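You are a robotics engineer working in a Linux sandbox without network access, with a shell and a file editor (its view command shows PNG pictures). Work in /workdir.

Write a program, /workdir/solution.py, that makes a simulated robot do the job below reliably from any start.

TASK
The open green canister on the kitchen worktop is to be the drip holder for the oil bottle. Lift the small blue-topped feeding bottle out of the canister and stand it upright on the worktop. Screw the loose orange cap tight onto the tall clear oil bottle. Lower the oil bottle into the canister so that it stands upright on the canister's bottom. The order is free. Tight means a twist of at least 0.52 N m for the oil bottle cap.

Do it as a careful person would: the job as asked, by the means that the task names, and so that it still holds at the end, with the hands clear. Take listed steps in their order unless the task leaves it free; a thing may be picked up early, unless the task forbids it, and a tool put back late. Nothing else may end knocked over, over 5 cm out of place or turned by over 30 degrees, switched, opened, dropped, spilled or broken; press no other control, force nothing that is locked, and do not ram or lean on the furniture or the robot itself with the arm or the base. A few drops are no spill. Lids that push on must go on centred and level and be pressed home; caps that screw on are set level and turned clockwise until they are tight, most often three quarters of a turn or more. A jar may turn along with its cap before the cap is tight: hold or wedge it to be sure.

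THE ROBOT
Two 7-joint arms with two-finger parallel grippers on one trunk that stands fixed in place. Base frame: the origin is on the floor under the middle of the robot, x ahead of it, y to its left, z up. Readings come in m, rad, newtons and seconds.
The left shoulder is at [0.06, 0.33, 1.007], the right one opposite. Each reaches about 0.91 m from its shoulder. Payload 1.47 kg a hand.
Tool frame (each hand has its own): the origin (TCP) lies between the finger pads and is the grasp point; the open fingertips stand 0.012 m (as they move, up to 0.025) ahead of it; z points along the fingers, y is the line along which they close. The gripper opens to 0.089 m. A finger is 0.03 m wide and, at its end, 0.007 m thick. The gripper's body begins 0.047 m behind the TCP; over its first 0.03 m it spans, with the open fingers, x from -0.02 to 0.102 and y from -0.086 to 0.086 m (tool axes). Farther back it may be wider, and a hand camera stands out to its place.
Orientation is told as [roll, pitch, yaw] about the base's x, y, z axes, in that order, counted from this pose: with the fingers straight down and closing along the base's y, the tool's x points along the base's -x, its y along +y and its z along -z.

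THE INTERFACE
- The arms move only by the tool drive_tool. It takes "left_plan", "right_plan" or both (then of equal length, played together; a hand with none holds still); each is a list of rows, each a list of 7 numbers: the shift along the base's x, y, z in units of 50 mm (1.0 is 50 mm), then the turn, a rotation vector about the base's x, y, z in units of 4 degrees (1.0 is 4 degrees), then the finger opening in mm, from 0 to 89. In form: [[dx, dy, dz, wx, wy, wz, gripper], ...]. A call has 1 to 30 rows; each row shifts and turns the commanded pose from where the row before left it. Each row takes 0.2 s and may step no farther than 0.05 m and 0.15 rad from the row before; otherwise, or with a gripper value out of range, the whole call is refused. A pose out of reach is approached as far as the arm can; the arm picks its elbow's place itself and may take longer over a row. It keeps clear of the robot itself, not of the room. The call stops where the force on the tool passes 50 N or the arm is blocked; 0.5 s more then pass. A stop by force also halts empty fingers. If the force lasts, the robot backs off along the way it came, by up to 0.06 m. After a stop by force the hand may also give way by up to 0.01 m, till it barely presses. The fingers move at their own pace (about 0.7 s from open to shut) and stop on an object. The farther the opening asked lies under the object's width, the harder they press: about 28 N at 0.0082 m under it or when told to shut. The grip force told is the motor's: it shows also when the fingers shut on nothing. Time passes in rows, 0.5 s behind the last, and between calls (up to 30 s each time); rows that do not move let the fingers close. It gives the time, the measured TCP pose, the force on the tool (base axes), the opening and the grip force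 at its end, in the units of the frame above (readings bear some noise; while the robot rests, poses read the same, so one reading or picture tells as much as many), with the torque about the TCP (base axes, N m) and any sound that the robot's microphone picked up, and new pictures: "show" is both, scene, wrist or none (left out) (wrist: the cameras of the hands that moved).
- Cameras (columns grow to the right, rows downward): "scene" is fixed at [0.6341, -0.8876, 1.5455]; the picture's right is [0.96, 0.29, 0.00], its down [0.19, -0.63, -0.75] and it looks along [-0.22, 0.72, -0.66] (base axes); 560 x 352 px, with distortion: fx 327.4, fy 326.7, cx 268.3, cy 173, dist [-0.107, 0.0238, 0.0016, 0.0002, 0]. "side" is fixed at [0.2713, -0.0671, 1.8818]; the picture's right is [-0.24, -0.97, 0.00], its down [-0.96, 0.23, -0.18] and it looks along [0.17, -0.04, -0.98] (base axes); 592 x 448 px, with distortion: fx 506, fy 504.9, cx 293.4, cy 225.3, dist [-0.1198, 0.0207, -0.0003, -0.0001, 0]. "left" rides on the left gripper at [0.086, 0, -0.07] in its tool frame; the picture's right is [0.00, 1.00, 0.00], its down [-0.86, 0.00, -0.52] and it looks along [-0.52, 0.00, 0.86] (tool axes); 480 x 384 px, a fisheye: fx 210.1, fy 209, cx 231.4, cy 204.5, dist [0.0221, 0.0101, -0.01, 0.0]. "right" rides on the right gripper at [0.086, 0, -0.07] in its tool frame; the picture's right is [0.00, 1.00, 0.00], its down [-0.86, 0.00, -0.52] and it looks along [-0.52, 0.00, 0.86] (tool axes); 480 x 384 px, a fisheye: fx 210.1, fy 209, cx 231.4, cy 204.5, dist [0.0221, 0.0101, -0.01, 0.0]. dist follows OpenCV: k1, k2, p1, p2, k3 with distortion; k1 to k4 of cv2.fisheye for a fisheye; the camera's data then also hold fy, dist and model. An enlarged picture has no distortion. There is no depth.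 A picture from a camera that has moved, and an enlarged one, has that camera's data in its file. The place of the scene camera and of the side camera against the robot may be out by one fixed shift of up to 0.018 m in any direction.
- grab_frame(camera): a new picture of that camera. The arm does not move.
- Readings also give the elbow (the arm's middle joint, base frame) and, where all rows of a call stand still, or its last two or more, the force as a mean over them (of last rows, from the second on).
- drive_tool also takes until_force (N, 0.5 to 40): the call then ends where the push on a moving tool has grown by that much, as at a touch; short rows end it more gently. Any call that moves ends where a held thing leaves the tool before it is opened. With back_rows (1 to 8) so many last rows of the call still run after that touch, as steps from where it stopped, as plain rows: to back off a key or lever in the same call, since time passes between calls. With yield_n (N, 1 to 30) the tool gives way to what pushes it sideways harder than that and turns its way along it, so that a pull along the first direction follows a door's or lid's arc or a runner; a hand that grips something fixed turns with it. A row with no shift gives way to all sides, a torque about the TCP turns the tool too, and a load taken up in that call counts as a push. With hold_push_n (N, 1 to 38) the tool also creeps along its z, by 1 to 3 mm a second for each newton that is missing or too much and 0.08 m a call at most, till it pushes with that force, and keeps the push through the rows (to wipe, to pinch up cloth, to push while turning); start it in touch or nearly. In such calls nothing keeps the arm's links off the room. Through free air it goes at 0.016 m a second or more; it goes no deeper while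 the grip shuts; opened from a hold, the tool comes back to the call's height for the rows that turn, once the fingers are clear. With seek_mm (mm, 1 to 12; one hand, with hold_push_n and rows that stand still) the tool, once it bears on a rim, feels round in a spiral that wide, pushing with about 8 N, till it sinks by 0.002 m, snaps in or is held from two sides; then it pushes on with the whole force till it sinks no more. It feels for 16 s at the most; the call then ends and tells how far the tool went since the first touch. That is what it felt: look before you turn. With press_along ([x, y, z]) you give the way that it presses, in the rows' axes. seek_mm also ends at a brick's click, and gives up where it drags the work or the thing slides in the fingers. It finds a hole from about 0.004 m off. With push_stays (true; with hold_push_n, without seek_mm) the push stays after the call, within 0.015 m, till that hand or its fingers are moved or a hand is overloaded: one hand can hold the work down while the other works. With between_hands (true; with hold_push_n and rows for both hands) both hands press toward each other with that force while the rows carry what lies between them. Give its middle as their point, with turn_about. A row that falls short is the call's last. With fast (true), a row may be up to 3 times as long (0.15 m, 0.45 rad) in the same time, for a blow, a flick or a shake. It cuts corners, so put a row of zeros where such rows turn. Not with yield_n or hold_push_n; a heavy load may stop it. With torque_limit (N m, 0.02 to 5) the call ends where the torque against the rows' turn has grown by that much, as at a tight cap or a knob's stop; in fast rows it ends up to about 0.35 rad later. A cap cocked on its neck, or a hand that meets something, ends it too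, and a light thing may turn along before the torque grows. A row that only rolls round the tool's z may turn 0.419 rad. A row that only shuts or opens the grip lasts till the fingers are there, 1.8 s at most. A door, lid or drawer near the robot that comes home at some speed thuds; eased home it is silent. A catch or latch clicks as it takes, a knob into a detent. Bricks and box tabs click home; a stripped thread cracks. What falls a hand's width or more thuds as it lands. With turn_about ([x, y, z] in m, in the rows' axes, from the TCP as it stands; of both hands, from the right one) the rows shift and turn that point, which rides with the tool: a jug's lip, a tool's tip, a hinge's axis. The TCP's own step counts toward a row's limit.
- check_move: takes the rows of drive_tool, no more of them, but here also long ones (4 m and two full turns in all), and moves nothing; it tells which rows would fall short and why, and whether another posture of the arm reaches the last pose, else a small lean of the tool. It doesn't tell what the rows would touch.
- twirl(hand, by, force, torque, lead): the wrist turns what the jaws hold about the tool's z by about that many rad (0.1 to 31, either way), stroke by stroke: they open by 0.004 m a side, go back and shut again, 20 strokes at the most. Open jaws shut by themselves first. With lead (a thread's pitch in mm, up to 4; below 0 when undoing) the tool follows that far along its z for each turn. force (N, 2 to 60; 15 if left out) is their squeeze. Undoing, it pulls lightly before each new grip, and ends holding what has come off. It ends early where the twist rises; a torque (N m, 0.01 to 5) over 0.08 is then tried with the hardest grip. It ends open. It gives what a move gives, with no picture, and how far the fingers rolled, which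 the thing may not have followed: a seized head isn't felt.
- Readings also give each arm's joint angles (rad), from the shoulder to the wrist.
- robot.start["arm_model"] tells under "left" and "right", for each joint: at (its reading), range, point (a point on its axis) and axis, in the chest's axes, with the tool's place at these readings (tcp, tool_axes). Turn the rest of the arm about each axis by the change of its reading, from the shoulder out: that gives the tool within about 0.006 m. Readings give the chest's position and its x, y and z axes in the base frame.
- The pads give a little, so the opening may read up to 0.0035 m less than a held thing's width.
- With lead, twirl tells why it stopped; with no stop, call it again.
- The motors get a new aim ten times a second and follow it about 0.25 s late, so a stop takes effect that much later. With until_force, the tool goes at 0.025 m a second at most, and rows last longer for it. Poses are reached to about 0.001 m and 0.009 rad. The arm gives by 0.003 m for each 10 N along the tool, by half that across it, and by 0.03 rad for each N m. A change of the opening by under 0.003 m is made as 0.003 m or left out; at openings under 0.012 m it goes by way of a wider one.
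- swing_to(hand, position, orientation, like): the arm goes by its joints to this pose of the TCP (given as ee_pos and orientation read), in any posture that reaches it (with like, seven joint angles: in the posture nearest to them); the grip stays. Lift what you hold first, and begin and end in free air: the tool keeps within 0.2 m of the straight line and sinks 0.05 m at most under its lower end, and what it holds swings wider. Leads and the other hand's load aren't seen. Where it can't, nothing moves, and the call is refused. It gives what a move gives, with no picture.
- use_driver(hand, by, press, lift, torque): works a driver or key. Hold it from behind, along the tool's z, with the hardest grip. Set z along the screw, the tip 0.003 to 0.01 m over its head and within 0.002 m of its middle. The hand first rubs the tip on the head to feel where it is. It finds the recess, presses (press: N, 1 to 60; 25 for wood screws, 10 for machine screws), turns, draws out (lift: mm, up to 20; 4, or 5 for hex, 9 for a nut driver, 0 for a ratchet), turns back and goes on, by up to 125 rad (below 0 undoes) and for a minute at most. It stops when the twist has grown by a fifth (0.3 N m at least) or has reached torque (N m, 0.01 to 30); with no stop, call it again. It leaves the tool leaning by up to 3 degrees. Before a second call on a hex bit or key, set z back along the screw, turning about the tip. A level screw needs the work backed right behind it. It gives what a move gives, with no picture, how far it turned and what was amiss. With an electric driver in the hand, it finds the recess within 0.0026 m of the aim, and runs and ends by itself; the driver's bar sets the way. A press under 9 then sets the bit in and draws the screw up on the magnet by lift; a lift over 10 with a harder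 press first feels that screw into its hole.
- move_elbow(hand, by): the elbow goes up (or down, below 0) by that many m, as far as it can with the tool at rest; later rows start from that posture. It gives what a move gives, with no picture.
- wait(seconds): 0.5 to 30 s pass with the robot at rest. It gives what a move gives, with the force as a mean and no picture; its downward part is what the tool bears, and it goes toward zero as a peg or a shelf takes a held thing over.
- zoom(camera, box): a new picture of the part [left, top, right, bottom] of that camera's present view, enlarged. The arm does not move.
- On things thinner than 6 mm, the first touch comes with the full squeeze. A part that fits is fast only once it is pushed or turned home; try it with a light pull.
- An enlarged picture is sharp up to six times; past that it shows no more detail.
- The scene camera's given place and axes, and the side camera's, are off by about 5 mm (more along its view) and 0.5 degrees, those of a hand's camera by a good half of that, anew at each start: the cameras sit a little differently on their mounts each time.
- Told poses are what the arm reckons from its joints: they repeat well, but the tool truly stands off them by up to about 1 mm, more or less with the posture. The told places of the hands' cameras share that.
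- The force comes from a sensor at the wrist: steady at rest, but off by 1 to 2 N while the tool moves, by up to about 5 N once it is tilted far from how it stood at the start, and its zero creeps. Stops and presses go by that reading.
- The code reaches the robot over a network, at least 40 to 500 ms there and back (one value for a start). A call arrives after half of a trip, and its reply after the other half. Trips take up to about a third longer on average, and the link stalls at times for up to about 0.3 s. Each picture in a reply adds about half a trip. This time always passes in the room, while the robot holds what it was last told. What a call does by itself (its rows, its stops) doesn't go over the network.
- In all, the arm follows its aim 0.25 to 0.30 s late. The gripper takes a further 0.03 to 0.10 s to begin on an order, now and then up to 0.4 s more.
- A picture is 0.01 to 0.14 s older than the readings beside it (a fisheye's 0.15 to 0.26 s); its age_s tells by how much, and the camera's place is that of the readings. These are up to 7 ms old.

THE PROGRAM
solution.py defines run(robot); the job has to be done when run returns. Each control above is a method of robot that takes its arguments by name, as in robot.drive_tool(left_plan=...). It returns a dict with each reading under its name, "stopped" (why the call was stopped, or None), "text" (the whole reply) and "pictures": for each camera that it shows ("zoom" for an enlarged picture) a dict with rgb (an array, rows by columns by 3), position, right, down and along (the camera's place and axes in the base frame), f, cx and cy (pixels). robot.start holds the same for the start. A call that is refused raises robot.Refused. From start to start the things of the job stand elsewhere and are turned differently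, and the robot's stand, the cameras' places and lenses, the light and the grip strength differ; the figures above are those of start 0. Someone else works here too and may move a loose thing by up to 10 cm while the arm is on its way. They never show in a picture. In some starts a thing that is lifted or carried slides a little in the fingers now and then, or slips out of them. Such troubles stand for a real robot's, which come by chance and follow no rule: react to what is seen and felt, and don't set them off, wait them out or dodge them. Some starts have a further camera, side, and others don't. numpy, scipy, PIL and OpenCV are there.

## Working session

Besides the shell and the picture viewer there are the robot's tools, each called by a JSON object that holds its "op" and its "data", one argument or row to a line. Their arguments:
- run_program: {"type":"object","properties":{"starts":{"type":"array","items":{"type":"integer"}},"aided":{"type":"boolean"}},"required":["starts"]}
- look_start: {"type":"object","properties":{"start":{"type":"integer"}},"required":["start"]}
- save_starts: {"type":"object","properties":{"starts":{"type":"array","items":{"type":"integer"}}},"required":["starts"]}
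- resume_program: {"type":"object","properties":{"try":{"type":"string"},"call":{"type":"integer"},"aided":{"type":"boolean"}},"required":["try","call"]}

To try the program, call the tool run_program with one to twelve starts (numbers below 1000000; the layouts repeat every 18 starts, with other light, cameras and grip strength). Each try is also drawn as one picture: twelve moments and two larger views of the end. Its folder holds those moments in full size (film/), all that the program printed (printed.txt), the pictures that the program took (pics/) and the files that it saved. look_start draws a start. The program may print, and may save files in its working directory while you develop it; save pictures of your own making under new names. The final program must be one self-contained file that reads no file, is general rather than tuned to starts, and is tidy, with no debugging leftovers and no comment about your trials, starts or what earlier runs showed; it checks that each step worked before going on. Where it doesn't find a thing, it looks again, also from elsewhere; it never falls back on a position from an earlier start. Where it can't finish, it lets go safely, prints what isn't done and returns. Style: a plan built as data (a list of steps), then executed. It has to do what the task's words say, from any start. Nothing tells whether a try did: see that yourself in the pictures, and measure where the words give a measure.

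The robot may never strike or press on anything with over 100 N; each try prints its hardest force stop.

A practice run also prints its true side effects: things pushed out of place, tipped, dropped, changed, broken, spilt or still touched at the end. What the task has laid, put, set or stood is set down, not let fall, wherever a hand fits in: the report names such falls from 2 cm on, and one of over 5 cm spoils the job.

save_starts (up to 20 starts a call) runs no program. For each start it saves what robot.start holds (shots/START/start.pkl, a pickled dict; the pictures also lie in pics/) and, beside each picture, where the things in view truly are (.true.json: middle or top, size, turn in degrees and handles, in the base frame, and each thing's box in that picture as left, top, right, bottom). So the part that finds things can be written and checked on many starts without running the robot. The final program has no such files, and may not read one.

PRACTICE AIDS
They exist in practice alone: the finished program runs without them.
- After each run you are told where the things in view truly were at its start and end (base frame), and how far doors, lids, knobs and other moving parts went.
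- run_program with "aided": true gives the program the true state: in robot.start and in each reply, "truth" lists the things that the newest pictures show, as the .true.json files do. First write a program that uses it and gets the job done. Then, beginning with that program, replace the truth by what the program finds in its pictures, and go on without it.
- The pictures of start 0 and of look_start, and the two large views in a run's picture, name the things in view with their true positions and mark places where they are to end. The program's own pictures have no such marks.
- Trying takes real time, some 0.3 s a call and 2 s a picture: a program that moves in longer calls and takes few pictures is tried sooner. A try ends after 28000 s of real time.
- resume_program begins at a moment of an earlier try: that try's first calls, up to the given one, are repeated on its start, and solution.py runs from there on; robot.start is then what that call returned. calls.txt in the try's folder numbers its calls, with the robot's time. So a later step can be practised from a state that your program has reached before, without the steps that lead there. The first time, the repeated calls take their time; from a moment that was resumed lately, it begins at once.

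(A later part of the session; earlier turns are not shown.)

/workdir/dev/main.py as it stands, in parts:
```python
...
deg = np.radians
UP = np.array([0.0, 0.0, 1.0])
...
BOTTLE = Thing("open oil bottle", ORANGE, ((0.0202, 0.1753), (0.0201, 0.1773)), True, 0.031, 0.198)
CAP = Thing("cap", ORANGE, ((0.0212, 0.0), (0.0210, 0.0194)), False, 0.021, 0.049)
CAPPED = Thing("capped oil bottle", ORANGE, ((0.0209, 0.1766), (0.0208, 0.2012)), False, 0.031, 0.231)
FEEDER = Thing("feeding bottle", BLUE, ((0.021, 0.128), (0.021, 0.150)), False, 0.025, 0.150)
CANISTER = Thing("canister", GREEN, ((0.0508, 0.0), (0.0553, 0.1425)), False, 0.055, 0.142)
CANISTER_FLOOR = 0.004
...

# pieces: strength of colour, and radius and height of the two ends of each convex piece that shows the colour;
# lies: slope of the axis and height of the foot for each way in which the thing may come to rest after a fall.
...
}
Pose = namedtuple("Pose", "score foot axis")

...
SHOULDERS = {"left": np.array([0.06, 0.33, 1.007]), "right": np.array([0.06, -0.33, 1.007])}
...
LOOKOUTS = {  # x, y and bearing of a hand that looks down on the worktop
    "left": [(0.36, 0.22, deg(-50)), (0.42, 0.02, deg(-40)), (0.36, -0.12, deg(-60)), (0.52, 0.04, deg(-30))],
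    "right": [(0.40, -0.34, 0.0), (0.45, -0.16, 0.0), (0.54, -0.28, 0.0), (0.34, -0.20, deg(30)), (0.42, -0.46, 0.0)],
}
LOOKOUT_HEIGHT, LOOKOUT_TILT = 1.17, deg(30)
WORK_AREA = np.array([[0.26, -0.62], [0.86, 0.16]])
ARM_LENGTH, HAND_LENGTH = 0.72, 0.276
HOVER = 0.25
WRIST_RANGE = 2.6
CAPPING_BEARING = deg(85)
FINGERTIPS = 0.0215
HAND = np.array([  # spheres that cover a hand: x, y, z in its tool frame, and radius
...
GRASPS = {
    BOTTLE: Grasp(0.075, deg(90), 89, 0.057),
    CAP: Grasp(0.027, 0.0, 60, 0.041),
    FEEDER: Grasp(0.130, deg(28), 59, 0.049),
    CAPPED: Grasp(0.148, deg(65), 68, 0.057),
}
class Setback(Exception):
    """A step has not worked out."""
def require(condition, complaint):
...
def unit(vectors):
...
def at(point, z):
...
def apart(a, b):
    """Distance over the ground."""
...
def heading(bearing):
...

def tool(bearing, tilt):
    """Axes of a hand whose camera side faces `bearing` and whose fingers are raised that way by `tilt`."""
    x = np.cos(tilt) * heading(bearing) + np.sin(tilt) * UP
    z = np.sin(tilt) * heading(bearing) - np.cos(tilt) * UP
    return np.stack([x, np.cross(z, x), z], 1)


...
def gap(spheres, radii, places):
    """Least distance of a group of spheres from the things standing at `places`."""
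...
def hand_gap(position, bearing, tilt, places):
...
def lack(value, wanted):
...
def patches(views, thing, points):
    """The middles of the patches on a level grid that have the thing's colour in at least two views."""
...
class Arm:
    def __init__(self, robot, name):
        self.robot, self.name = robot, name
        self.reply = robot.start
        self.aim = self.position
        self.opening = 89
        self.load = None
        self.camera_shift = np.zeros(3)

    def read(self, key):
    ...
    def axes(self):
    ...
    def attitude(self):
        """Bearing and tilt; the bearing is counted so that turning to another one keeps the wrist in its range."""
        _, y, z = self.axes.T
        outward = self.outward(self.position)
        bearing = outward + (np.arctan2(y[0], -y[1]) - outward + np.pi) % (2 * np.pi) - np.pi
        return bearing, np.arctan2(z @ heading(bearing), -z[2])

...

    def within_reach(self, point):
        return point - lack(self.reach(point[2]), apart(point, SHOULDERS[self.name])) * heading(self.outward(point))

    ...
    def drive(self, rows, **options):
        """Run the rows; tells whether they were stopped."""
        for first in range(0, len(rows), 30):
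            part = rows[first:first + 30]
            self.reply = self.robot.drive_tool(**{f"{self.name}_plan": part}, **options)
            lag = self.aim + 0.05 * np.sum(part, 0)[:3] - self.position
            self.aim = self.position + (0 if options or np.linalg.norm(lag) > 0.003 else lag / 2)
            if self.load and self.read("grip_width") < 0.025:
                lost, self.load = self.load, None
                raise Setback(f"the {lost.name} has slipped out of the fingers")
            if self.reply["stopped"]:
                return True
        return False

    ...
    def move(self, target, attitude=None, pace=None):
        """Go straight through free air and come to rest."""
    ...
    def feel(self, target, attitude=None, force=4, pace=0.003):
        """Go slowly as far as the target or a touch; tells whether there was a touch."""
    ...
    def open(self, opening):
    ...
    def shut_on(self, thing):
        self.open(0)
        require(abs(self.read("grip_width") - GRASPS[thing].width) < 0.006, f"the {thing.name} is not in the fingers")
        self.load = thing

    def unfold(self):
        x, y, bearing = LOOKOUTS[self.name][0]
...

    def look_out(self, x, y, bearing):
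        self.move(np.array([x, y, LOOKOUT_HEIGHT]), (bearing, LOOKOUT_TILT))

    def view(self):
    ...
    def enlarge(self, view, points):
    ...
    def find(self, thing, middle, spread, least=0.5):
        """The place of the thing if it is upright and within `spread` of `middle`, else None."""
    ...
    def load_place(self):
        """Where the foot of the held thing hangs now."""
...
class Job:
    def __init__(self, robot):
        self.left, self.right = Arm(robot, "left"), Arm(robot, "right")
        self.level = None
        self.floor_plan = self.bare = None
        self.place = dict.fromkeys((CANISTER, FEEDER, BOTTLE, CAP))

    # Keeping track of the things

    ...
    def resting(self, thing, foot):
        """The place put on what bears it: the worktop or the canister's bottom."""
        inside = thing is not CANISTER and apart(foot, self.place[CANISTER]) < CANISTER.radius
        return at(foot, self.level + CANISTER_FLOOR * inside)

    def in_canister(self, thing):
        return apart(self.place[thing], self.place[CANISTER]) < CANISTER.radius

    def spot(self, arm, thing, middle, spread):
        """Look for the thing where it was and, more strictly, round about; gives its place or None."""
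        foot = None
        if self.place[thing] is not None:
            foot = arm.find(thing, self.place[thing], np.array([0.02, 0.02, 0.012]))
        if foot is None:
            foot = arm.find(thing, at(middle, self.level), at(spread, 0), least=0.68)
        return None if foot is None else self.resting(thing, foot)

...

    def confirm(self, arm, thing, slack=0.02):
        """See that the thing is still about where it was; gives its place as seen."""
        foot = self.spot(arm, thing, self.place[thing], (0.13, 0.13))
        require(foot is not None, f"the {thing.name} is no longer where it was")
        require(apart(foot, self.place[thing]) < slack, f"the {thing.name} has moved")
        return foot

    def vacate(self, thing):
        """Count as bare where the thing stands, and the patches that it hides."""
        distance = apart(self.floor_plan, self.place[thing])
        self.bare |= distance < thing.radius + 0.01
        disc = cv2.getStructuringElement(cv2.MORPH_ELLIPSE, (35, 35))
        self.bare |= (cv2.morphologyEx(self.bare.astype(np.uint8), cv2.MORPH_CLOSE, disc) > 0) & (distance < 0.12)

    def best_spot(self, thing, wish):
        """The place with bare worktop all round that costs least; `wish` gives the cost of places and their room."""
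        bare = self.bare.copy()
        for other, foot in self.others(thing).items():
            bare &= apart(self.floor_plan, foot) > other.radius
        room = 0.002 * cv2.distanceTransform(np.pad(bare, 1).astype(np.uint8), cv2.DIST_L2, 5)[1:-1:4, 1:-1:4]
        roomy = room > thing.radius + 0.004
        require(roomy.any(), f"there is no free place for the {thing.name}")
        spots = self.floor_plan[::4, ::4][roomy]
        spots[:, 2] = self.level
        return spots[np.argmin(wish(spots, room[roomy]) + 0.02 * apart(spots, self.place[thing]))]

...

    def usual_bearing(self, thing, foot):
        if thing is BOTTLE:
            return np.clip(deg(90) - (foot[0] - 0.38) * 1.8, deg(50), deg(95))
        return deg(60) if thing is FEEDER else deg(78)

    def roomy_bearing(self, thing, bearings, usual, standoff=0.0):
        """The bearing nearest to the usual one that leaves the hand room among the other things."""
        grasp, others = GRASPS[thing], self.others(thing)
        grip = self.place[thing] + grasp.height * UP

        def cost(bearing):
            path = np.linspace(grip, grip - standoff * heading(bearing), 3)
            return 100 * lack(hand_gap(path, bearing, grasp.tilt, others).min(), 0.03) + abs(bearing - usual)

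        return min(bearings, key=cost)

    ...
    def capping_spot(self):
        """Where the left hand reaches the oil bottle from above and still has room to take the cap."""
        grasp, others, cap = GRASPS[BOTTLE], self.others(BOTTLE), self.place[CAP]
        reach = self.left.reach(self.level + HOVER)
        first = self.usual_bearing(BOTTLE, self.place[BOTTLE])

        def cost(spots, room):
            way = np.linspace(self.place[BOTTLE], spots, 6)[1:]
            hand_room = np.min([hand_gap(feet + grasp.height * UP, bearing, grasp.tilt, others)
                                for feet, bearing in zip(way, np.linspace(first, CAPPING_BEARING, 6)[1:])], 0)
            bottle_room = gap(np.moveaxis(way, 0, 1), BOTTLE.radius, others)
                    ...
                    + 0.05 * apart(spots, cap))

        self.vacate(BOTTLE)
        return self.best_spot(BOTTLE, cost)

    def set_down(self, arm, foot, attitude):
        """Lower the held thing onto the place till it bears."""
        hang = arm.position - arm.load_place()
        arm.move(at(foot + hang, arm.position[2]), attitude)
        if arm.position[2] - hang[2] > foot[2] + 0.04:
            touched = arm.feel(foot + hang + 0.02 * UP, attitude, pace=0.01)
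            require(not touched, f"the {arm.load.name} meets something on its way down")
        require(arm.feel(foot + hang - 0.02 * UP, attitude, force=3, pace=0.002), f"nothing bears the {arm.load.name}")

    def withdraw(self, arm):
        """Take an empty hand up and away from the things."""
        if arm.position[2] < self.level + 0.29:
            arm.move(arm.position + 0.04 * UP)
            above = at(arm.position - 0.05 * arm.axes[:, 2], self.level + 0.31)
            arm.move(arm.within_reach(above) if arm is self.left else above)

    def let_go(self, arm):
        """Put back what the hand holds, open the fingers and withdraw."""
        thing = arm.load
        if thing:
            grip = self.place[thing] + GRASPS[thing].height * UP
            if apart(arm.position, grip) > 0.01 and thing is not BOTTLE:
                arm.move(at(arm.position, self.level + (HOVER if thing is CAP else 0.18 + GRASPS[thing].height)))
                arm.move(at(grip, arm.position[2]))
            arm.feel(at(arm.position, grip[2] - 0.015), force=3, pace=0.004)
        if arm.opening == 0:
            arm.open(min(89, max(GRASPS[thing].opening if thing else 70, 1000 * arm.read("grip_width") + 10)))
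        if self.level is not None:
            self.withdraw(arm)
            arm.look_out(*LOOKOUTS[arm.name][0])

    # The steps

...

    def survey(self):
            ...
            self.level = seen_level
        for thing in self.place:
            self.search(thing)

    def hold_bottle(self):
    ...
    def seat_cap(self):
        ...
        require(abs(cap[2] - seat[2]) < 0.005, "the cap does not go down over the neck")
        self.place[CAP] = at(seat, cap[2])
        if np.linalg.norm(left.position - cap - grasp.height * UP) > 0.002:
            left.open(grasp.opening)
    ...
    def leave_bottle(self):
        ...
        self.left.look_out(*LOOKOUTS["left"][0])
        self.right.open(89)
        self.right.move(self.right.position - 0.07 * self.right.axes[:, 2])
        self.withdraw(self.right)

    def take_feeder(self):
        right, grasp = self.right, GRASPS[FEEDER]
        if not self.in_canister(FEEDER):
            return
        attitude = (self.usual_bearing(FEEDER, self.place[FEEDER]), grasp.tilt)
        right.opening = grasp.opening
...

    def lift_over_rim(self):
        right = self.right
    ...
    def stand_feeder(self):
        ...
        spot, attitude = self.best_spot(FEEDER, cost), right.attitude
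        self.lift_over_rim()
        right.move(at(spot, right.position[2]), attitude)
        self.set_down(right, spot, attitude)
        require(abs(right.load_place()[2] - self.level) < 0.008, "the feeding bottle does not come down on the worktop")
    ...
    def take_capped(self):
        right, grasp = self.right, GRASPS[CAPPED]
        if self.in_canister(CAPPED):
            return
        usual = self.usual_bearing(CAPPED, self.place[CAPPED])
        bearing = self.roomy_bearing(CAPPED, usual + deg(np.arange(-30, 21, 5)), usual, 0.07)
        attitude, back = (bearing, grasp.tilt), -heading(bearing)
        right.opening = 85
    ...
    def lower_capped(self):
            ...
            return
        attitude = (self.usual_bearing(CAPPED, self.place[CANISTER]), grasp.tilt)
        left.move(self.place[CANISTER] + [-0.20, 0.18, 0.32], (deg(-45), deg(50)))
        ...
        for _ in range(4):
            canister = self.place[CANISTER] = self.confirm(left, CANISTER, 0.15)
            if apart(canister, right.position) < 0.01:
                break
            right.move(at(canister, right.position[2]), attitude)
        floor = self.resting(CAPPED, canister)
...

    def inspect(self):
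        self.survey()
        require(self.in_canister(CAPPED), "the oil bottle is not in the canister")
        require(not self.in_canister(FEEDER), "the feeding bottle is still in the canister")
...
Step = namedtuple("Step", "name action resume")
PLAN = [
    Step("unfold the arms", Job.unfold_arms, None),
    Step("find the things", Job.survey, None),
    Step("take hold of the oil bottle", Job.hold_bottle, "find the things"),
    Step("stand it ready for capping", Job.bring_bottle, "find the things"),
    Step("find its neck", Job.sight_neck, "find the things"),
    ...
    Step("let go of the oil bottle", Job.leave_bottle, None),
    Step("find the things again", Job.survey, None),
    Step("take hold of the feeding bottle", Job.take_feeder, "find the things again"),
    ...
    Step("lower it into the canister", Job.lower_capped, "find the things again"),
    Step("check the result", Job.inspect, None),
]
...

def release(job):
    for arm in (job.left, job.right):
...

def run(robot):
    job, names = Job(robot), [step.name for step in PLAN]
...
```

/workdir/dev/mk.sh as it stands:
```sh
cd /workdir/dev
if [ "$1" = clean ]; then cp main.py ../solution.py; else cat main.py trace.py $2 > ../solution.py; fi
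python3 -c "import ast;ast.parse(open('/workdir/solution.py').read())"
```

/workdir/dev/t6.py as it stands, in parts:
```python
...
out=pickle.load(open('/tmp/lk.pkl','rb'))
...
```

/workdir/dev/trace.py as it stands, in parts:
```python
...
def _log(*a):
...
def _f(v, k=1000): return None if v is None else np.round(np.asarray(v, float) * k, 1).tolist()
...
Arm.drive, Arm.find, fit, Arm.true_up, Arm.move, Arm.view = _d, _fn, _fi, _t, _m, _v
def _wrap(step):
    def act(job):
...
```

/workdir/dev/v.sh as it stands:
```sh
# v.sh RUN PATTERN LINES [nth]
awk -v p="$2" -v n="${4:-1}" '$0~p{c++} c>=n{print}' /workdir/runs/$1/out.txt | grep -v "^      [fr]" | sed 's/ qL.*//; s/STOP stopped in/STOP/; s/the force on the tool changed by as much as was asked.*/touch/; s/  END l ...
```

```bash
cd /workdir/dev; cp main.py main_v3a.py; python3 - <<'EOF'
s=open('main.py').read()
def rep(a,b,n=1):
    global s
    assert s.count(a)==n,(a,s.count(a))
    s=s.replace(a,b)
def cut(a,b,new):
    global s
    i=s.index(a); j=s.index(b,i)
    s=s[:i]+new+s[j:]
cut("# pieces: strength of colour","Pose = namedtuple",'''# pieces: strength of colour, and radius and height of the two ends, of each convex piece that shows the colour;
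# lies: slope of the axis and height of the foot for each way in which the thing may come to rest after a fall;
# grip, tilt: how far from its foot and with what tilt of the fingers it is taken to be stood up again.
Shape = namedtuple("Shape", "pieces lies grip tilt")
SHAPES = {
    CAP: Shape(((1.0, *CAP.circles), (1.0, (0.0055, 0.019), (0.002, 0.049))),
               ((deg(90), 0.0), (0.0, 0.021), (deg(-33), 0.0284)), 0.016, deg(-20)),
    CAPPED: Shape(((1.0, *CAPPED.circles), (1.0, (0.0055, 0.201), (0.002, 0.231))), ((0.0, 0.031),), 0.11, 0.0),
    FEEDER: Shape(((0.45, (0.025, 0.0), (0.025, 0.128)), (1.0, *FEEDER.circles)), ((0.0, 0.025),), 0.085, 0.0),
}
''')
rep('''def tool(bearing, tilt):''','''def unwrapped(angle, about):
    return about + (angle - about + np.pi) % (2 * np.pi) - np.pi


def tool(bearing, tilt):''')
rep('''        outward = self.outward(self.position)
        bearing = outward + (np.arctan2(y[0], -y[1]) - outward + np.pi) % (2 * np.pi) - np.pi
''','''        bearing = unwrapped(np.arctan2(y[0], -y[1]), self.outward(self.position))
''')
rep('''    def within_reach(self''','''    def overreach(self, position, attitude):
        wrist = position - HAND_LENGTH * tool(*attitude)[:, 2]
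        return lack(ARM_LENGTH, np.linalg.norm(wrist - SHOULDERS[self.name], axis=-1))

    def within_reach(self''')
rep('''            if self.load and self.read("grip_width") < 0.025:''','''            if self.load and (self.read("grip_width") < 0.025 or "left the tool" in str(self.reply["stopped"])):''')
rep('''        self.load = None
        self.camera_shift''','''        self.load = None
        self.berth = None  # the position and attitude in which the load can be let go
        self.camera_shift''')
rep('''        self.load = thing

''','''        self.load, self.berth = thing, (self.position, self.attitude)

''')
rep('''    def look_out(self, x, y, bearing):
        self.move(np.array([x, y, LOOKOUT_HEIGHT]), (bearing, LOOKOUT_TILT))
''','''    def look_out(self, x, y, bearing, z=LOOKOUT_HEIGHT):
        self.move(np.array([x, y, z]), (bearing, LOOKOUT_TILT))
''')
cut("    def spot(self, arm, thing","    def confirm(",'''    def on_worktop(self, point):
        return self.bare[apart(self.floor_plan, point) < 0.07].sum() > 1200

    def spot(self, arm, thing, middle, spread):
        """Look for the thing where it was and, more strictly, round about; gives its place or None."""
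        foot = None
        if self.place[thing] is not None:
            foot = arm.find(thing, self.place[thing], np.array([0.02, 0.02, 0.012]))
        if foot is None:
            foot = arm.find(thing, at(middle, self.level), at(spread, 0), least=0.68)
            if foot is None or not (thing is CANISTER or self.on_worktop(foot) or self.in_canister(foot)):
                return None
        return self.resting(thing, foot)

    def examine(self, thing, middle):
        """The pose of a thing that may have fallen, from two near views."""
        right, views = self.right, []
        bearing = right.outward(middle)
        reach = 0.04 if thing is not FEEDER else 0.16
        for side in (-0.06, 0.06):
            x, y, _ = middle - 0.08 * heading(bearing) + side * heading(bearing + np.pi / 2)
            right.look_out(max(x, 0.34), y, bearing, self.level + 0.28)
            views.append(right.enlarge(right.view(), middle + reach * np.r_[np.eye(3), -np.eye(3)]))
        return best_pose(views, thing, middle, self.level)

    def fallen_pose(self, thing, views):
        """The pose of the thing if the views show it lying on the worktop, else None."""
        if thing in SHAPES and self.place[thing] is not None:
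            for middle in patches(views, thing, self.floor_plan + 0.022 * UP):
                if self.on_worktop(middle) and best_pose(views, thing, middle, self.level).score > 0.7:
                    pose = self.examine(thing, middle)
                    if pose.score > 0.8:
                        self.place[thing] = at(pose.foot + SHAPES[thing].grip * pose.axis, self.level)
                        return pose if pose.axis[2] < 0.5 else None
        return None

    def search(self, thing, views):
        """Look for the thing all over the worktop, from one lookout after another."""
        area = WORK_AREA.mean(0), np.ptp(WORK_AREA, axis=0) / 2
        for lookout in [None] + LOOKOUTS["right"][::-1]:
            if lookout:
                self.right.look_out(*lookout)
                views = views + [self.right.view()]
            pose = self.fallen_pose(thing, views)
            if pose:
                self.fallen[thing] = pose
                return
            foot = self.spot(self.right, thing, *area)
            if foot is not None:
                self.place[thing] = foot
                return
        raise Setback(f"the {thing.name} is not to be seen on the worktop")

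''')
rep('''        inside = thing is not CANISTER and apart(foot, self.place[CANISTER]) < CANISTER.radius
        return at(foot, self.level + CANISTER_FLOOR * inside)

    def in_canister(self, thing):
        return apart(self.place[thing], self.place[CANISTER]) < CANISTER.radius
''','''        return at(foot, self.level + CANISTER_FLOOR * (thing is not CANISTER and self.in_canister(foot)))

    def in_canister(self, point):
        return apart(point, self.place[CANISTER]) < CANISTER.radius
''')
rep("self.in_canister(FEEDER)","self.in_canister(self.place[FEEDER])",2)
rep("self.in_canister(CAPPED)","self.in_canister(self.place[CAPPED])",2)
rep('''        self.place = dict.fromkeys((CANISTER, FEEDER, BOTTLE, CAP))
''','''        self.place = dict.fromkeys((CANISTER, FEEDER, BOTTLE, CAP))
        self.fallen = {}
''')
cut("    def vacate(self","    def best_spot(",'''    def vacate(self, thing):
        """Count as bare where the thing stands or lies, and the patches that it hides."""
        _, foot, axis = self.fallen.get(thing, (None, self.place[thing], UP))
        distance = np.min([apart(self.floor_plan, foot + along * axis) for along in np.linspace(0, thing.height, 6)], 0)
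        self.bare |= distance < thing.radius + 0.01
        disc = cv2.getStructuringElement(cv2.MORPH_ELLIPSE, (35, 35))
        self.bare |= (cv2.morphologyEx(self.bare.astype(np.uint8), cv2.MORPH_CLOSE, disc) > 0) & (distance < 0.12)

''')
rep('''        bare = self.bare.copy()
''','''        self.vacate(thing)
        bare = self.bare.copy()
''')
rep('''        self.vacate(BOTTLE)
        return self.best_spot(BOTTLE, cost)

''','''        return self.best_spot(BOTTLE, cost)

    def cap_is_handy(self):
        spot, cap, grasp = self.capping_spot(), self.place[CAP], GRASPS[BOTTLE]
        return (max(self.left.overreach(foot + HOVER * UP, (0, 0)) for foot in (spot, cap)) < 0.006
                and apart(cap, spot) > 0.095 and apart(cap, self.place[CANISTER]) > 0.12
                and hand_gap(spot + grasp.height * UP, CAPPING_BEARING, grasp.tilt, {CAP: cap}) > 0.055)

    def handy_spot(self):
        """A place for the cap near the left arm and clear of the other things."""
        def cost(spots, room):
            clearance = gap(spots[:, None], 0, self.others(CAP))
            return 3 * lack(room, 0.055) + 2 * lack(clearance, 0.1) + 0.3 * apart(spots, SHOULDERS["left"])

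        return self.best_spot(CAP, cost)

    def open_spot(self, thing, height, attitude):
        """A place with room all round and for the hand that puts the thing there, out of the way of later moves."""
        others, grasp = self.others(thing), GRASPS[CAPPED]
        later = [foot + grasp.height * UP - back * heading(CARRY_BEARING)
                 for other, foot in others.items() if other in (CAPPED, CANISTER) for back in (0, 0.08)]

        def cost(spots, room):
            hand_room = hand_gap(spots + height * UP, *attitude, others)
            total = (3 * lack(room, 0.1) + lack(gap(spots[:, None], 0, others), 0.13) + 3 * lack(hand_room, 0.04)
                     + lack(spots[:, 1], -0.38) + 3 * self.right.overreach(spots + 0.25 * UP, (0, attitude[1] / 3)))
            if thing is FEEDER:
                later_room = np.min([hand_gap(grip, CARRY_BEARING, grasp.tilt, {FEEDER: spots[:, None]}) for grip in later], 0)
                total += 2 * lack(later_room, 0.04)
            return total

        return self.best_spot(thing, cost)

''')
rep("CAPPING_BEARING = deg(85)\n","CAPPING_BEARING, FEEDER_BEARING, CARRY_BEARING = deg(85), deg(60), deg(78)\n")
cut("    def usual_bearing(","    def roomy_bearing(",'''    def side_bearing(self, foot):
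        """The bearing with which the right hand best reaches a place when its fingers are level."""
        return np.clip(deg(90) - (foot[0] - 0.38) * 1.8, deg(50), deg(95))

''')
rep("self.usual_bearing(BOTTLE, self.place[BOTTLE])","self.side_bearing(self.place[BOTTLE])",2)
rep("self.usual_bearing(FEEDER, self.place[FEEDER])","FEEDER_BEARING")
rep("self.usual_bearing(CAPPED, self.place[CANISTER])","CARRY_BEARING")
rep('''        usual = self.usual_bearing(CAPPED, self.place[CAPPED])
        bearing = self.roomy_bearing(CAPPED, usual + deg(np.arange(-30, 21, 5)), usual, 0.07)
''','''        bearing = self.roomy_bearing(CAPPED, CARRY_BEARING + deg(np.arange(-30, 21, 5)), CARRY_BEARING, 0.07)
''')
cut("    def let_go(self","    # The steps",'''    def carry(self, arm, target, attitude, hang):
        """Take what hangs up to `hang` under the TCP to above the target, no higher than the things on its way ask."""
        way = np.linspace(arm.position, target, 10)
        heights = [thing.height for thing, foot in self.others(arm.load).items() if apart(way, foot).min() < thing.radius + 0.11]
        z = self.level + max(heights, default=0) + hang + 0.03
        arm.move(at(arm.position, max(z, arm.position[2])))
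        arm.move(at(target, arm.position[2]), attitude)

    def release(self, arm):
        """Open the fingers a little and take them off the thing."""
        arm.open(min(89, max(1000 * arm.read("grip_width") + 12, 60)))
        if arm.attitude[1] > deg(68):
            arm.move(arm.position - 0.07 * arm.axes[:, 2])
        self.withdraw(arm)

    def let_go(self, arm):
        """Put back what the hand holds and take the hand to its lookout."""
        if arm.load:
            position, attitude = arm.berth
            if arm.position[2] > position[2] + 0.04:
                if apart(arm.position, position) > 0.01:
                    arm.move(at(arm.position, max(arm.position[2], position[2] + (0.22 if arm.load is CAP else 0.17))))
                arm.move(at(position, arm.position[2]), attitude)
            arm.feel(at(arm.position, position[2] - 0.015), force=3, pace=0.004)
        if arm.opening == 0:
            self.release(arm)
        self.withdraw(arm)
        arm.look_out(*LOOKOUTS[arm.name][0])

    def pick_up(self, thing, attitudes):
        """Grip a thing that is low on the worktop, in the first of the attitudes that has room and is within reach."""
        right, others = self.right, self.others(thing)
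        grip = self.place[thing] + 0.029 * UP

        def cost(attitude):
            twist = attitude[0] - right.outward(grip)
            return (lack(twist, deg(-150)) + lack(deg(115), twist) + 10 * right.overreach(grip + 0.05 * UP, attitude)
                    + 10 * lack(hand_gap(grip, *attitude, others), 0.012))

        attitude = min(attitudes, key=cost)
        require(cost(attitude) < 0.2, f"the hand cannot get at the {thing.name}")
        right.opening = 70 if thing is CAP else 89
        above = grip + 0.25 * UP
        right.move(above - 1.3 * right.overreach(above, attitude) * heading(right.outward(grip)), attitude)
        right.move(grip + 0.06 * UP, attitude)
        right.feel(grip, attitude, pace=0.004)
        require(right.position[2] < grip[2] + 0.006, f"the fingers do not get round the {thing.name}")
        right.shut_on(thing)
        return attitude

    def put_down(self, spot, height, attitude):
        """Lower what the right hand holds `height` over its lowest point onto the spot, and leave it there."""
        right, thing = self.right, self.right.load
        right.move(spot + (height + 0.025) * UP, attitude)
        require(right.feel(spot + (height - 0.025) * UP, attitude, force=3, pace=0.002), f"nothing bears the {thing.name}")
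        self.place[thing] = spot
        self.release(right)

    def stand_up(self, thing):
        """Stand a fallen thing up; if the hand cannot take it the right way round, lay it out so that it can."""
        right, shape, axis = self.right, SHAPES[thing], self.fallen[thing].axis
        height, raised = max(shape.grip, 0.023), shape.tilt + np.pi / 2
        spot = self.open_spot(thing, height, (CARRY_BEARING, raised))
        bearing, outward = self.side_bearing(spot), right.outward(self.place[thing])
        toward, away = (unwrapped(np.arctan2(sign * axis[1], sign * axis[0]), outward) for sign in (1, -1))
        attitude = self.pick_up(thing, [(toward, shape.tilt), (toward, 0.0), (away, 0.0)])
        if attitude == (toward, shape.tilt):
            self.carry(right, spot, (bearing, shape.tilt), 0.03)
            right.move(at(spot, max(right.position[2], self.level + height + 0.05)))
            right.move(right.position, (bearing, raised))
            self.put_down(spot, height, (bearing, raised))
        else:
            attitude = (deg(70) if attitude[0] == toward else deg(-110), 0.0)
            self.carry(right, spot, attitude, 0.03)
            self.put_down(spot, 0.029, attitude)

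    def fetch_cap(self):
        """Put the standing cap where the left hand can take it."""
        right, spot = self.right, self.handy_spot()
        bearings = right.outward(self.place[CAP]) + deg(np.array(sorted(range(-150, 116, 15), key=abs)))
        _, tilt = self.pick_up(CAP, [(bearing, deg(tilt)) for tilt in (0, 20, -20) for bearing in bearings])
        bearings = right.outward(spot) + deg(np.arange(-135, 106, 15))
        attitude = (max(bearings, key=lambda bearing: hand_gap(spot + 0.029 * UP, bearing, tilt, self.others(CAP))), tilt)
        self.carry(right, spot, attitude, 0.03)
        self.put_down(spot, 0.029, attitude)

''')
rep('''        for thing in self.place:
            self.search(thing)
''','''        self.fallen = {}
        for thing in self.place:
            self.search(thing, views)

    def set_in_order(self):
        """Find the things; stand up what has fallen, and fetch the cap if it has strayed."""
        for _ in range(5):
            self.survey()
            if self.fallen:
                self.stand_up(next(iter(self.fallen)))
            elif CAP in self.place and not self.cap_is_handy() and apart(self.handy_spot(), self.place[CAP]) > 0.03:
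                self.fetch_cap()
            else:
                return
        raise Setback("the things do not stay in order")
''')
rep('''        self.right.open(89)
        self.right.move(self.right.position - 0.07 * self.right.axes[:, 2])
        self.withdraw(self.right)
''','''        self.release(self.right)
''')
rep('''        self.place[CAP] = at(seat, cap[2])
''','''        left.berth = left.position, attitude
''')
cut("    def lift_over_rim(","        self.set_down(right, spot, attitude)",'''    def lift_over_rim(self, point):
        """Raise the held bottle, on its way to above the point, till its foot is higher than the canister's rim."""
        right = self.right
        clear = self.level + CANISTER.height + 0.03
        right.move(at(point, clear + GRASPS[right.load].height), pace=0.015)
        sag = clear - right.load_place()[2]
        if sag > 0.005:
            right.move(right.position + sag * UP)

    def beside_canister(self, point):
        """The place on the way from the canister to the point where a bottle is just clear of it."""
        canister = self.place[CANISTER]
        return canister + min(0.12, apart(point, canister)) * unit(at(point - canister, 0))

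    def stand_feeder(self):
        right, grasp = self.right, GRASPS[FEEDER]
        if not right.load:
            return
        attitude = right.attitude
        spot = self.open_spot(FEEDER, grasp.height, attitude)
        self.lift_over_rim(right.position)
        right.berth = spot + grasp.height * UP, attitude
        right.move(at(self.beside_canister(spot), right.position[2]), attitude)
        right.move(at(spot, right.position[2] - CANISTER.height + 0.02), attitude)
''')
rep('''        self.lift_over_rim()
        for _ in range(4):''','''        self.place[CANISTER] = self.confirm(left, CANISTER, 0.15)
        right.move(right.position + 0.02 * UP, pace=0.01)
        self.lift_over_rim(self.beside_canister(right.position))
        for _ in range(4):''')
rep('''    def inspect(self):
        self.survey()
''','''    def inspect(self):
        self.set_in_order()
''')
rep('Step("find the things", Job.survey, None)','Step("find the things", Job.set_in_order, "find the things")')
rep('Step("find the things again", Job.survey, None)','Step("find the things again", Job.set_in_order, "find the things again")')
rep('Step("check the result", Job.inspect, None)','Step("check the result", Job.inspect, "find the things again")')
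cut("def release(job","def run(",'''def clear_hands(job):
    for arm in (job.left, job.right):
        for _ in range(2):
            try:
                job.let_go(arm)
                break
            except Setback as trouble:
                print(f"While letting go: {trouble}.")


''')
rep("release(job)","clear_hands(job)",2)
rep('''        if arm.position[2] < self.level + 0.29:''','''        if self.level and arm.position[2] < self.level + 0.27:''')
open('main.py','w').write(s)
t=open('trace.py').read()
t=t.replace("def _wrap(step):","""_bp = best_pose
def best_pose(views, thing, middle, level):
    p = _bp(views, thing, middle, level); _log('    POSE', thing.name, len(views), 's %.2f' % p.score, 'mid', _f(p.foot + p.axis * {CAP: .01, CAPPED: .099, FEEDER: .075}[thing]), 'slope %d yaw %d' % (np.degrees(np.arcsin(p.axis[2])), np.degrees(np.arctan2(p.axis[1], p.axis[0])))); return p
def _wrap(step):""")
open('trace.py','w').write(t)
EOF
cat > x3.py <<'EOF'

# resume helper: start in phase 2 with nothing in the hands
def _run(robot):
    job = Job(robot); job.level = 0.7997
    job.place = {CANISTER: np.array(CAN), FEEDER: np.array(CAN), CAPPED: np.array([.5, -.15, .7997])}
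    job.right.opening = 0
    names = [s.name for s in PLAN]
    clear_hands(job)
    for step in PLAN[names.index('find the things again'):][:NSTEPS]:
        step.action(job)
CAN = [.69, .01, .7997]; NSTEPS = 1
EOF
sh mk.sh dev x3.py; sed -n 107,113p ../runs/019_start1/calls.txt | cut -c1-150; sed -n 104,110p ../runs/019_start8/calls.txt | cut -c1-150
```

```text
107 120.8 s grab_frame
108 120.9 s zoom
109 125.5 s drive_tool
110 126.5 s drive_tool
111 127.5 s drive_tool
112 128.5 s drive_tool
113 131.1 s drive_tool
104 119.6 s grab_frame
105 119.8 s zoom
106 123.8 s drive_tool
107 124.8 s drive_tool
108 126.2 s drive_tool
109 128.8 s drive_tool
110 129.9 s drive_tool
```

{"op": "resume_program", "data": {
  "try": "019_start1",
  "call": 111,
  "aided": true
}}

```text
start 1: the program crashed; ended at 233 s after 118 calls; force stops 0; side effects: rack bottle tipped; picture: runs/020_start1/film.png
truly, at the start (base frame, m): feeding bottle middle [0.69, 0.01, 0.879], turned -90.0 degrees; terrazzo worktop top [0.61, -0.18, 0.8], turned -90.0 degrees; oil bottle middle [0.701, -0.141, 0.899], turned 121.0 degrees; canister middle [0.69, 0.01, 0.871], turned -90.0 degrees
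truly, at the end (base frame, m): feeding bottle middle [0.61, -0.326, 0.825], turned 160.0 degrees; terrazzo worktop top [0.61, -0.18, 0.8], turned -90.0 degrees; oil bottle middle [0.499, -0.144, 0.899], turned 150.0 degrees; canister middle [0.69, 0.01, 0.871], turned -90.0 degrees; oil bottle cap middle [0.499, -0.144, 0.992], turned -2.0 degrees; rice paddle middle [0.86, 0.04, 0.899], turned 0.0 degrees; egg middle [0.857, -0.193, 0.823], turned -5.0 degrees; steel fork middle [0.825, 0.05, 0.889], turned -161.0 degrees; chilli box lid middle [0.975, -0.185, 0.896], turned -90.0 degrees; egg middle [0.856, -0.239, 0.823], turned -2.0 degrees; egg dish middle [0.85, -0.24, 0.816], turned -90.0 degrees; egg middle [0.856, -0.285, 0.823], turned 0.0 degrees; chilli box middle [0.975, -0.185, 0.849], turned -90.0 degrees; fried onion packet middle [0.97, -0.293, 0.87], turned -90.0 degrees; cutlery holder middle [0.85, 0.047, 0.85], turned -90.0 degrees; training cup middle [0.931, 0.087, 0.946], turned -12.0 degrees
Traceback (most recent call last):
  File "solution.py", line 1069, in run
    try: _run(robot)
         ~~~~^^^^^^^
  File "solution.py", line 1081, in _run
    step.action(job)
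    ~~~~~~~~~~~^^^^^
  File "solution.py", line 1060, in act
    try: step.action(job)
         ~~~~~~~~~~~^^^^^
  File "solution.py", line 765, in set_in_order
    self.survey()
    ~~~~~~~~~~~^^
  File "solution.py", line 760, in survey
    self.search(thing, views)
    ~~~~~~~~~~~^^^^^^^^^^^^^^
  File "solution.py", line 532, in search
    raise Setback(f"the {thing.name} is not to be seen on the worktop")
<run_path>.Setback: the capped oil bottle is not to be seen on the worktop
```

```bash
cd /workdir; grep -v "^      res\|^      fit" runs/020_start1/out.txt | sed -E "s/ qL.*//; s/the force on the tool changed by as much as was asked.*/touch/; s/TRUTH .*(\('feeding bottle', [^)]*\)).*/TRUTH \1/; /TRUTH \[/d" | uniq | cut -c1-170 | head -75
```

```text
  t128.5 l n2  [360.4, 220.1, 1169.7] att [-50.2, 29.9] F [-0.1, 0.2, 0.3] Mz -0.01 w 88.4 j7 -0.81  
  t129.7 r n1  [564.8, -387.2, 1108.9] att [59.9, 28.3] F [-0.5, -0.1, 0.2] Mz -0.04 w 60.0 j7 -1.84  
  t132.3 r n10  [400.0, -340.1, 1170.6] att [-0.1, 30.2] F [-0.4, 0.2, -0.1] Mz -0.03 w 60.0 j7 -0.98  
STEP find the things again
  t133.3 l n2  [359.7, 219.5, 1170.6] att [-50.2, 29.9] F [0.1, 0.4, -0.1] Mz -0.03 w 88.4 j7 -0.80  
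  t134.2 r n2  [400.4, -340.1, 1170.6] att [-0.1, 29.6] F [-0.1, 0.2, 0.0] Mz -0.03 w 60.0 j7 -0.98  
      TRUTH ('feeding bottle', [514.0, -279.0, 825.0], 90)
  t136.3 r n6  [450.8, -159.9, 1169.8] att [-0.1, 30.1] F [-0.3, 0.0, 0.0] Mz -0.01 w 60.0 j7 -0.52  
      TRUTH ('feeding bottle', [514.0, -279.0, 825.0], 90)
    FIND r canister [693.3, 9.7, 799.7] rel [24.3, -170.6, 441.4]
    POSE feeding bottle 2 s 0.90 mid [517.2, -276.1, 824.7] slope 0 yaw 127
  t139.4 r n6  [416.3, -305.5, 1079.3] att [13.9, 30.4] F [-0.6, 0.3, 0.1] Mz -0.04 w 60.0 j7 -1.18  
      TRUTH ('feeding bottle', [514.0, -279.0, 825.0], 90)
  t141.2 r n5  [388.3, -188.6, 1079.8] att [13.7, 29.8] F [-0.3, -0.1, 0.1] Mz 0.00 w 60.0 j7 -0.85  
      TRUTH ('feeding bottle', [514.0, -279.0, 825.0], 90)
    POSE feeding bottle 2 s 0.92 mid [515.5, -277.4, 824.7] slope 0 yaw 126
    POSE capped oil bottle 2 s 0.58 mid [585.6, -198.1, 830.7] slope 0 yaw 140
      TRUTH ('feeding bottle', [514.0, -279.0, 825.0], 90)
    FIND r capped oil bottle [500.3, -143.7, 799.7] rel [-35.5, -16.5, 302.5]
  t144.8 r n12  [509.0, -269.0, 1079.0] att [-53.2, 0.0] F [-0.2, 0.3, -0.5] Mz -0.01 w 88.8 j7 0.17  
  t146.6 r n6  [509.2, -269.5, 888.8] att [-53.3, -0.3] F [-0.4, 0.1, 0.2] Mz -0.01 w 88.8 j7 0.16  
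  t150.4 r n16 {'until_force': 4} [509.4, -268.7, 828.2] att [-53.2, 0.2] F [-0.3, 0.0, 0.1] Mz 0.00 w 88.8 j7 0.19  
  t152.1 r n1  [509.4, -268.8, 828.3] att [-53.3, 0.2] F [-0.1, -0.1, 0.3] Mz -0.01 w 48.8 j7 0.19  
  t155.3 r n13  [509.5, -269.4, 1090.6] att [-53.3, 0.4] F [-0.4, 0.2, -0.7] Mz 0.00 w 48.8 j7 0.22  
  t159.1 r n16  [611.8, -315.5, 1090.6] att [-109.6, -0.3] F [-0.4, 0.4, -0.7] Mz -0.01 w 48.8 j7 1.30  
  t162.1 r n12  [611.5, -315.5, 854.2] att [-110.1, 0.2] F [-0.3, 0.3, -0.2] Mz 0.00 w 48.8 j7 1.20  
  t165.8 r n26 {'until_force': 3} [612.1, -315.0, 828.9] att [-110.1, 0.2] F [-0.1, 0.3, 0.4] Mz 0.00 w 48.8 j7 1.20 STOP stopped in row 16 (right hand): touch
  t166.8 r n1  [612.1, -315.0, 828.9] att [-110.1, 0.2] F [-0.2, 0.5, -0.2] Mz 0.00 w 60.4 j7 1.20  
  t168.0 r n3  [611.8, -315.8, 868.9] att [-110.1, 0.2] F [-0.2, 0.1, 0.0] Mz -0.01 w 60.4 j7 1.20  
  t170.3 r n8  [611.1, -315.5, 1110.2] att [-110.1, -0.0] F [-0.2, 0.0, -0.1] Mz 0.00 w 60.4 j7 1.34  
  t171.3 l n2  [359.7, 219.5, 1170.6] att [-50.2, 29.9] F [0.4, 0.2, 0.2] Mz -0.03 w 88.4 j7 -0.80  
  t175.5 r n18  [400.6, -339.3, 1168.7] att [-0.1, 30.2] F [0.0, 0.3, 0.1] Mz -0.03 w 60.4 j7 -0.92  
      TRUTH ('feeding bottle', [610.0, -326.0, 825.0], 90)
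  t177.4 r n6  [449.7, -159.3, 1168.9] att [-0.0, 29.9] F [-0.3, 0.1, 0.0] Mz -0.02 w 60.4 j7 -0.48  
      TRUTH ('feeding bottle', [610.0, -326.0, 825.0], 90)
    FIND r canister [693.4, 9.9, 799.7] rel [27.4, -170.6, 441.0]
    POSE feeding bottle 2 s 0.90 mid [614.8, -321.5, 824.7] slope 0 yaw 70
  t180.6 r n7  [567.1, -334.5, 1079.4] att [6.2, 29.8] F [-0.3, 0.2, 0.6] Mz -0.02 w 60.4 j7 -0.96  
      TRUTH ('feeding bottle', [610.0, -326.0, 825.0], 90)
  t182.3 r n5  [553.7, -214.4, 1079.5] att [6.6, 29.9] F [-0.4, 0.0, 0.0] Mz -0.02 w 60.4 j7 -0.72  
      TRUTH ('feeding bottle', [610.0, -326.0, 825.0], 90)
    POSE feeding bottle 2 s 0.92 mid [612.8, -324.1, 824.7] slope 0 yaw 69
    POSE capped oil bottle 2 s 0.56 mid [582.9, -79.4, 830.7] slope 0 yaw -142
      TRUTH ('feeding bottle', [610.0, -326.0, 825.0], 90)
    FIND r capped oil bottle None rel None
      TRUTH ('feeding bottle', [610.0, -326.0, 825.0], 90)
    FIND r capped oil bottle None rel None
  t186.1 r n9  [420.0, -460.7, 1169.7] att [-0.1, 30.1] F [-0.4, 0.0, 0.2] Mz -0.01 w 60.4 j7 -1.17  
      TRUTH ('feeding bottle', [610.0, -326.0, 825.0], 90)
    POSE capped oil bottle 3 s 0.28 mid [379.4, -303.5, 830.7] slope 0 yaw 64
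    POSE capped oil bottle 3 s 0.59 mid [480.4, -234.1, 830.7] slope 0 yaw 72
    POSE capped oil bottle 3 s 0.34 mid [486.2, -82.7, 830.7] slope 0 yaw 58
    POSE capped oil bottle 3 s 0.73 mid [816.6, -282.2, 830.7] slope 0 yaw 69
  t189.9 r n12  [778.3, -278.2, 1079.3] att [8.8, 30.2] F [-0.3, 0.3, 0.3] Mz -0.04 w 60.4 j7 -0.62  
      TRUTH ('feeding bottle', [610.0, -326.0, 825.0], 90)
  t191.7 r n5  [760.2, -159.3, 1079.8] att [8.9, 29.7] F [-0.3, 0.3, 0.0] Mz -0.03 w 60.4 j7 -0.43  
      TRUTH ('feeding bottle', [610.0, -326.0, 825.0], 90)
    POSE capped oil bottle 2 s 0.53 mid [775.1, -250.0, 830.7] slope 0 yaw 27
      TRUTH ('feeding bottle', [610.0, -326.0, 825.0], 90)
    FIND r capped oil bottle None rel None
      TRUTH ('feeding bottle', [610.0, -326.0, 825.0], 90)
    FIND r capped oil bottle None rel None
  t195.7 r n12  [340.3, -200.0, 1169.8] att [30.2, 30.3] F [-0.2, 0.3, -0.1] Mz -0.04 w 60.4 j7 -1.04  
      TRUTH ('feeding bottle', [610.0, -326.0, 825.0], 90)
    POSE capped oil bottle 4 s 0.58 mid [582.1, -200.7, 830.7] slope 0 yaw 137
    POSE capped oil bottle 4 s 0.34 mid [486.2, -82.7, 830.7] slope 0 yaw 58
    POSE capped oil bottle 4 s 0.73 mid [816.6, -282.2, 830.7] slope 0 yaw 69
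  t199.5 r n13  [778.3, -277.9, 1079.8] att [9.0, 29.8] F [-0.1, 0.0, 0.2] Mz -0.02 w 60.4 j7 -0.61  
      TRUTH ('feeding bottle', [610.0, -326.0, 825.0], 90)
  t201.4 r n5  [759.5, -159.0, 1080.2] att [8.9, 30.0] F [-0.2, 0.3, -0.1] Mz -0.02 w 60.4 j7 -0.42  
      TRUTH ('feeding bottle', [610.0, -326.0, 825.0], 90)
    POSE capped oil bottle 2 s 0.52 mid [780.3, -258.3, 830.7] slope 0 yaw 33
      TRUTH ('feeding bottle', [610.0, -326.0, 825.0], 90)
    FIND r capped oil bottle None rel None
      TRUTH ('feeding bottle', [610.0, -326.0, 825.0], 90)
```

```bash
cd /workdir/dev; python3 - <<'EOF'
s=open('main.py').read()
def cut(a,b,new):
    global s
    i=s.index(a); j=s.index(b,i)
    s=s[:i]+new+s[j:]
cut("    def fallen_pose(","    def confirm(",'''    def low_pose(self, thing, views):
        """The pose of a thing seen before if its coloured part is now down on the worktop, else None."""
        if thing in SHAPES and self.place[thing] is not None:
            for middle in patches(views, thing, self.floor_plan + 0.022 * UP):
                if self.on_worktop(middle) and best_pose(views, thing, middle, self.level).score > 0.77:
                    pose = self.examine(thing, middle)
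                    if pose.score > 0.8:
                        return pose
        return None

    def search(self, thing, views):
        """Look for the thing, standing or fallen, all over the worktop and from one lookout after another."""
        for lookout in [None] + LOOKOUTS["right"]:
            if lookout:
                self.right.look_out(*lookout)
            if lookout in LOOKOUTS["right"][2:]:
                views = views + [self.right.view()]
            foot = self.spot(self.right, thing, WORK_AREA.mean(0), np.ptp(WORK_AREA, axis=0) / 2)
            pose = self.low_pose(thing, views)
            if pose:
                foot = at(pose.foot + SHAPES[thing].grip * pose.axis, self.level)
                if pose.axis[2] < 0.5:
                    self.fallen[thing] = pose
            if foot is not None:
                self.place[thing] = foot
                return
        raise Setback(f"the {thing.name} is not to be seen on the worktop")

''')
open('main.py','w').write(s)
EOF
sed -i 's/NSTEPS = 1$/NSTEPS = 1/' x3.py; sh mk.sh dev x3.py
cat > lg.sh <<'EOF'
# lg.sh RUN FROMPATTERN LINES THING : compact log with the truth of one thing
awk -v p="$2" -v n="${5:-1}" '$0~p{c++} c>=n{print}' /workdir/runs/$1/out.txt | grep -v "^      res\|^      fit" | sed -E "s/ qL.*//; s/the force on the tool changed by as much as was asked.*/touch/; s/TRUTH .*(\('${4:-feeding bottle}', [^)]*\)).*/TRUTH \1/; /TRUTH \[/d; s/ Mz [-0-9.]*//; s/stopped in row//" | awk '/TRUTH/{if($0==l)next; l=$0} {print}' | cut -c1-${W:-150} | head -$3
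EOF
```

```text
(no output)
```

{"op": "resume_program", "data": {
  "try": "019_start1",
  "call": 111,
  "aided": true
}}

```text
start 1: the program ran to its end; ended at 228 s after 85 calls; force stops 0; side effects: none; picture: runs/021_start1/film.png
truly, at the start (base frame, m): feeding bottle middle [0.69, 0.01, 0.879], turned -90.0 degrees; terrazzo worktop top [0.61, -0.18, 0.8], turned -90.0 degrees; oil bottle middle [0.701, -0.141, 0.899], turned 121.0 degrees; canister middle [0.69, 0.01, 0.871], turned -90.0 degrees
truly, at the end (base frame, m): feeding bottle middle [0.613, -0.312, 0.875], turned -159.0 degrees; terrazzo worktop top [0.61, -0.18, 0.8], turned -90.0 degrees; oil bottle middle [0.499, -0.144, 0.899], turned 150.0 degrees; canister middle [0.69, 0.01, 0.871], turned -90.0 degrees; oil bottle cap middle [0.499, -0.144, 0.992], turned -2.0 degrees
truly, parts that move: rice cooker lever slides from 0 (shut) to 18 (open) mm: -0 at the start, -0 to -0 on the way, -0 at the end
```

```bash
cd /workdir; sh dev/lg.sh 021_start1 "s 0.92" 34 "feeding bottle" 2
```

```text
    POSE feeding bottle 2 s 0.92 mid [609.0, -322.8, 824.7] slope 0 yaw 69
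      TRUTH ('feeding bottle', [607.0, -325.0, 825.0], 90)
    FIND r capped oil bottle None rel None
    FIND r capped oil bottle None rel None
    POSE capped oil bottle 2 s 0.49 mid [599.9, -180.9, 830.7] slope 0 yaw 152
  t189.9 r n7  [399.4, -340.7, 1170.0] att [0.2, 30.5] F [-0.3, 0.3, 0.0] w 61.6 j7 -0.93  
    FIND r capped oil bottle [501.1, -144.6, 799.7] rel [-100.1, -194.3, 371.7]
    POSE capped oil bottle 2 s 0.49 mid [599.9, -180.9, 830.7] slope 0 yaw 152
  t193.5 r n13  [612.0, -313.2, 1078.5] att [70.1, -0.4] F [-0.4, 0.1, 0.1] w 88.8 j7 -1.69  
  t195.2 r n6  [611.9, -314.1, 888.8] att [69.6, 0.4] F [-0.3, 0.0, 0.1] w 88.8 j7 -1.83  
  t199.0 r n16 {'until_force': 4} [612.1, -314.1, 828.5] att [70.2, -0.2] F [-0.5, 0.2, 0.0] w 88.8 j7 -1.86  
  t200.8 r n1  [612.0, -314.2, 828.4] att [70.2, -0.3] F [-0.2, 0.3, 0.0] w 48.8 j7 -1.86  
  t201.9 r n3  [611.9, -313.5, 859.2] att [70.1, -0.2] F [-0.3, 0.3, -0.7] w 48.8 j7 -1.84  
  t203.1 r n3  [611.9, -315.8, 858.8] att [66.1, -0.2] F [-0.4, 0.3, -0.3] w 48.8 j7 -1.78  
  t204.7 r n5  [612.2, -315.9, 935.6] att [66.1, -0.2] F [-0.3, 0.1, -0.6] w 48.8 j7 -1.74  
  t210.1 r n24  [612.1, -316.2, 935.2] att [66.5, 90.4] F [-0.5, 0.0, -0.2] w 48.8 j7 -2.46  
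  t211.3 r n3  [611.9, -315.7, 909.1] att [65.9, 90.1] F [-0.8, 0.3, -0.1] w 48.8 j7 -2.49  
  t214.5 r n25 {'until_force': 3} [612.0, -315.6, 886.6] att [65.8, 90.2] F [-0.6, 0.2, 0.3] w 48.8 j7 -2.52 STOP  13 (right hand): touch
  t215.5 r n1  [612.0, -315.6, 886.6] att [65.7, 90.2] F [-0.9, 0.1, 0.2] w 60.4 j7 -2.52  
  t216.7 r n3  [582.8, -379.5, 887.1] att [65.9, 89.8] F [-0.6, 0.1, -0.1] w 60.4 j7 -2.54  
  t217.9 r n3  [582.7, -379.8, 927.3] att [65.8, 89.8] F [-0.9, 0.1, -0.1] w 60.4 j7 -2.48  
  t219.7 r n6  [562.1, -425.5, 1110.1] att [65.9, 89.8] F [-0.7, 0.0, -0.1] w 60.4 j7 -2.15  
  t220.7 l n2  [360.0, 219.7, 1170.5] att [-50.2, 29.9] F [0.2, 0.1, 0.1] w 88.4 j7 -0.81  
  t224.0 r n14  [399.9, -340.5, 1169.7] att [-0.2, 30.2] F [-0.5, 0.3, 0.2] w 60.4 j7 -1.02  
      TRUTH ('feeding bottle', [613.0, -312.0, 875.0], 0)
  t226.1 r n6  [450.0, -158.8, 1169.4] att [0.1, 29.9] F [-0.5, 0.6, 0.1] w 60.4 j7 -0.53  
    FIND r canister [693.4, 9.9, 799.7] rel [26.9, -167.9, 442.1]
    FIND r feeding bottle [614.9, -309.9, 799.7] rel [-41.6, 151.8, 402.4]
    FIND r capped oil bottle [501.3, -143.9, 799.7] rel [-139.9, -14.5, 346.1]
    POSE capped oil bottle 2 s 0.48 mid [437.5, -115.4, 830.7] slope 0 yaw -13
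  END level 0.7997 {'canister': [693.4, 9.9, 799.7], 'feeding bottle': [614.9, -309.9, 799.7], 'capped oil bottle': [501.3, -143.9, 799.7]}
```

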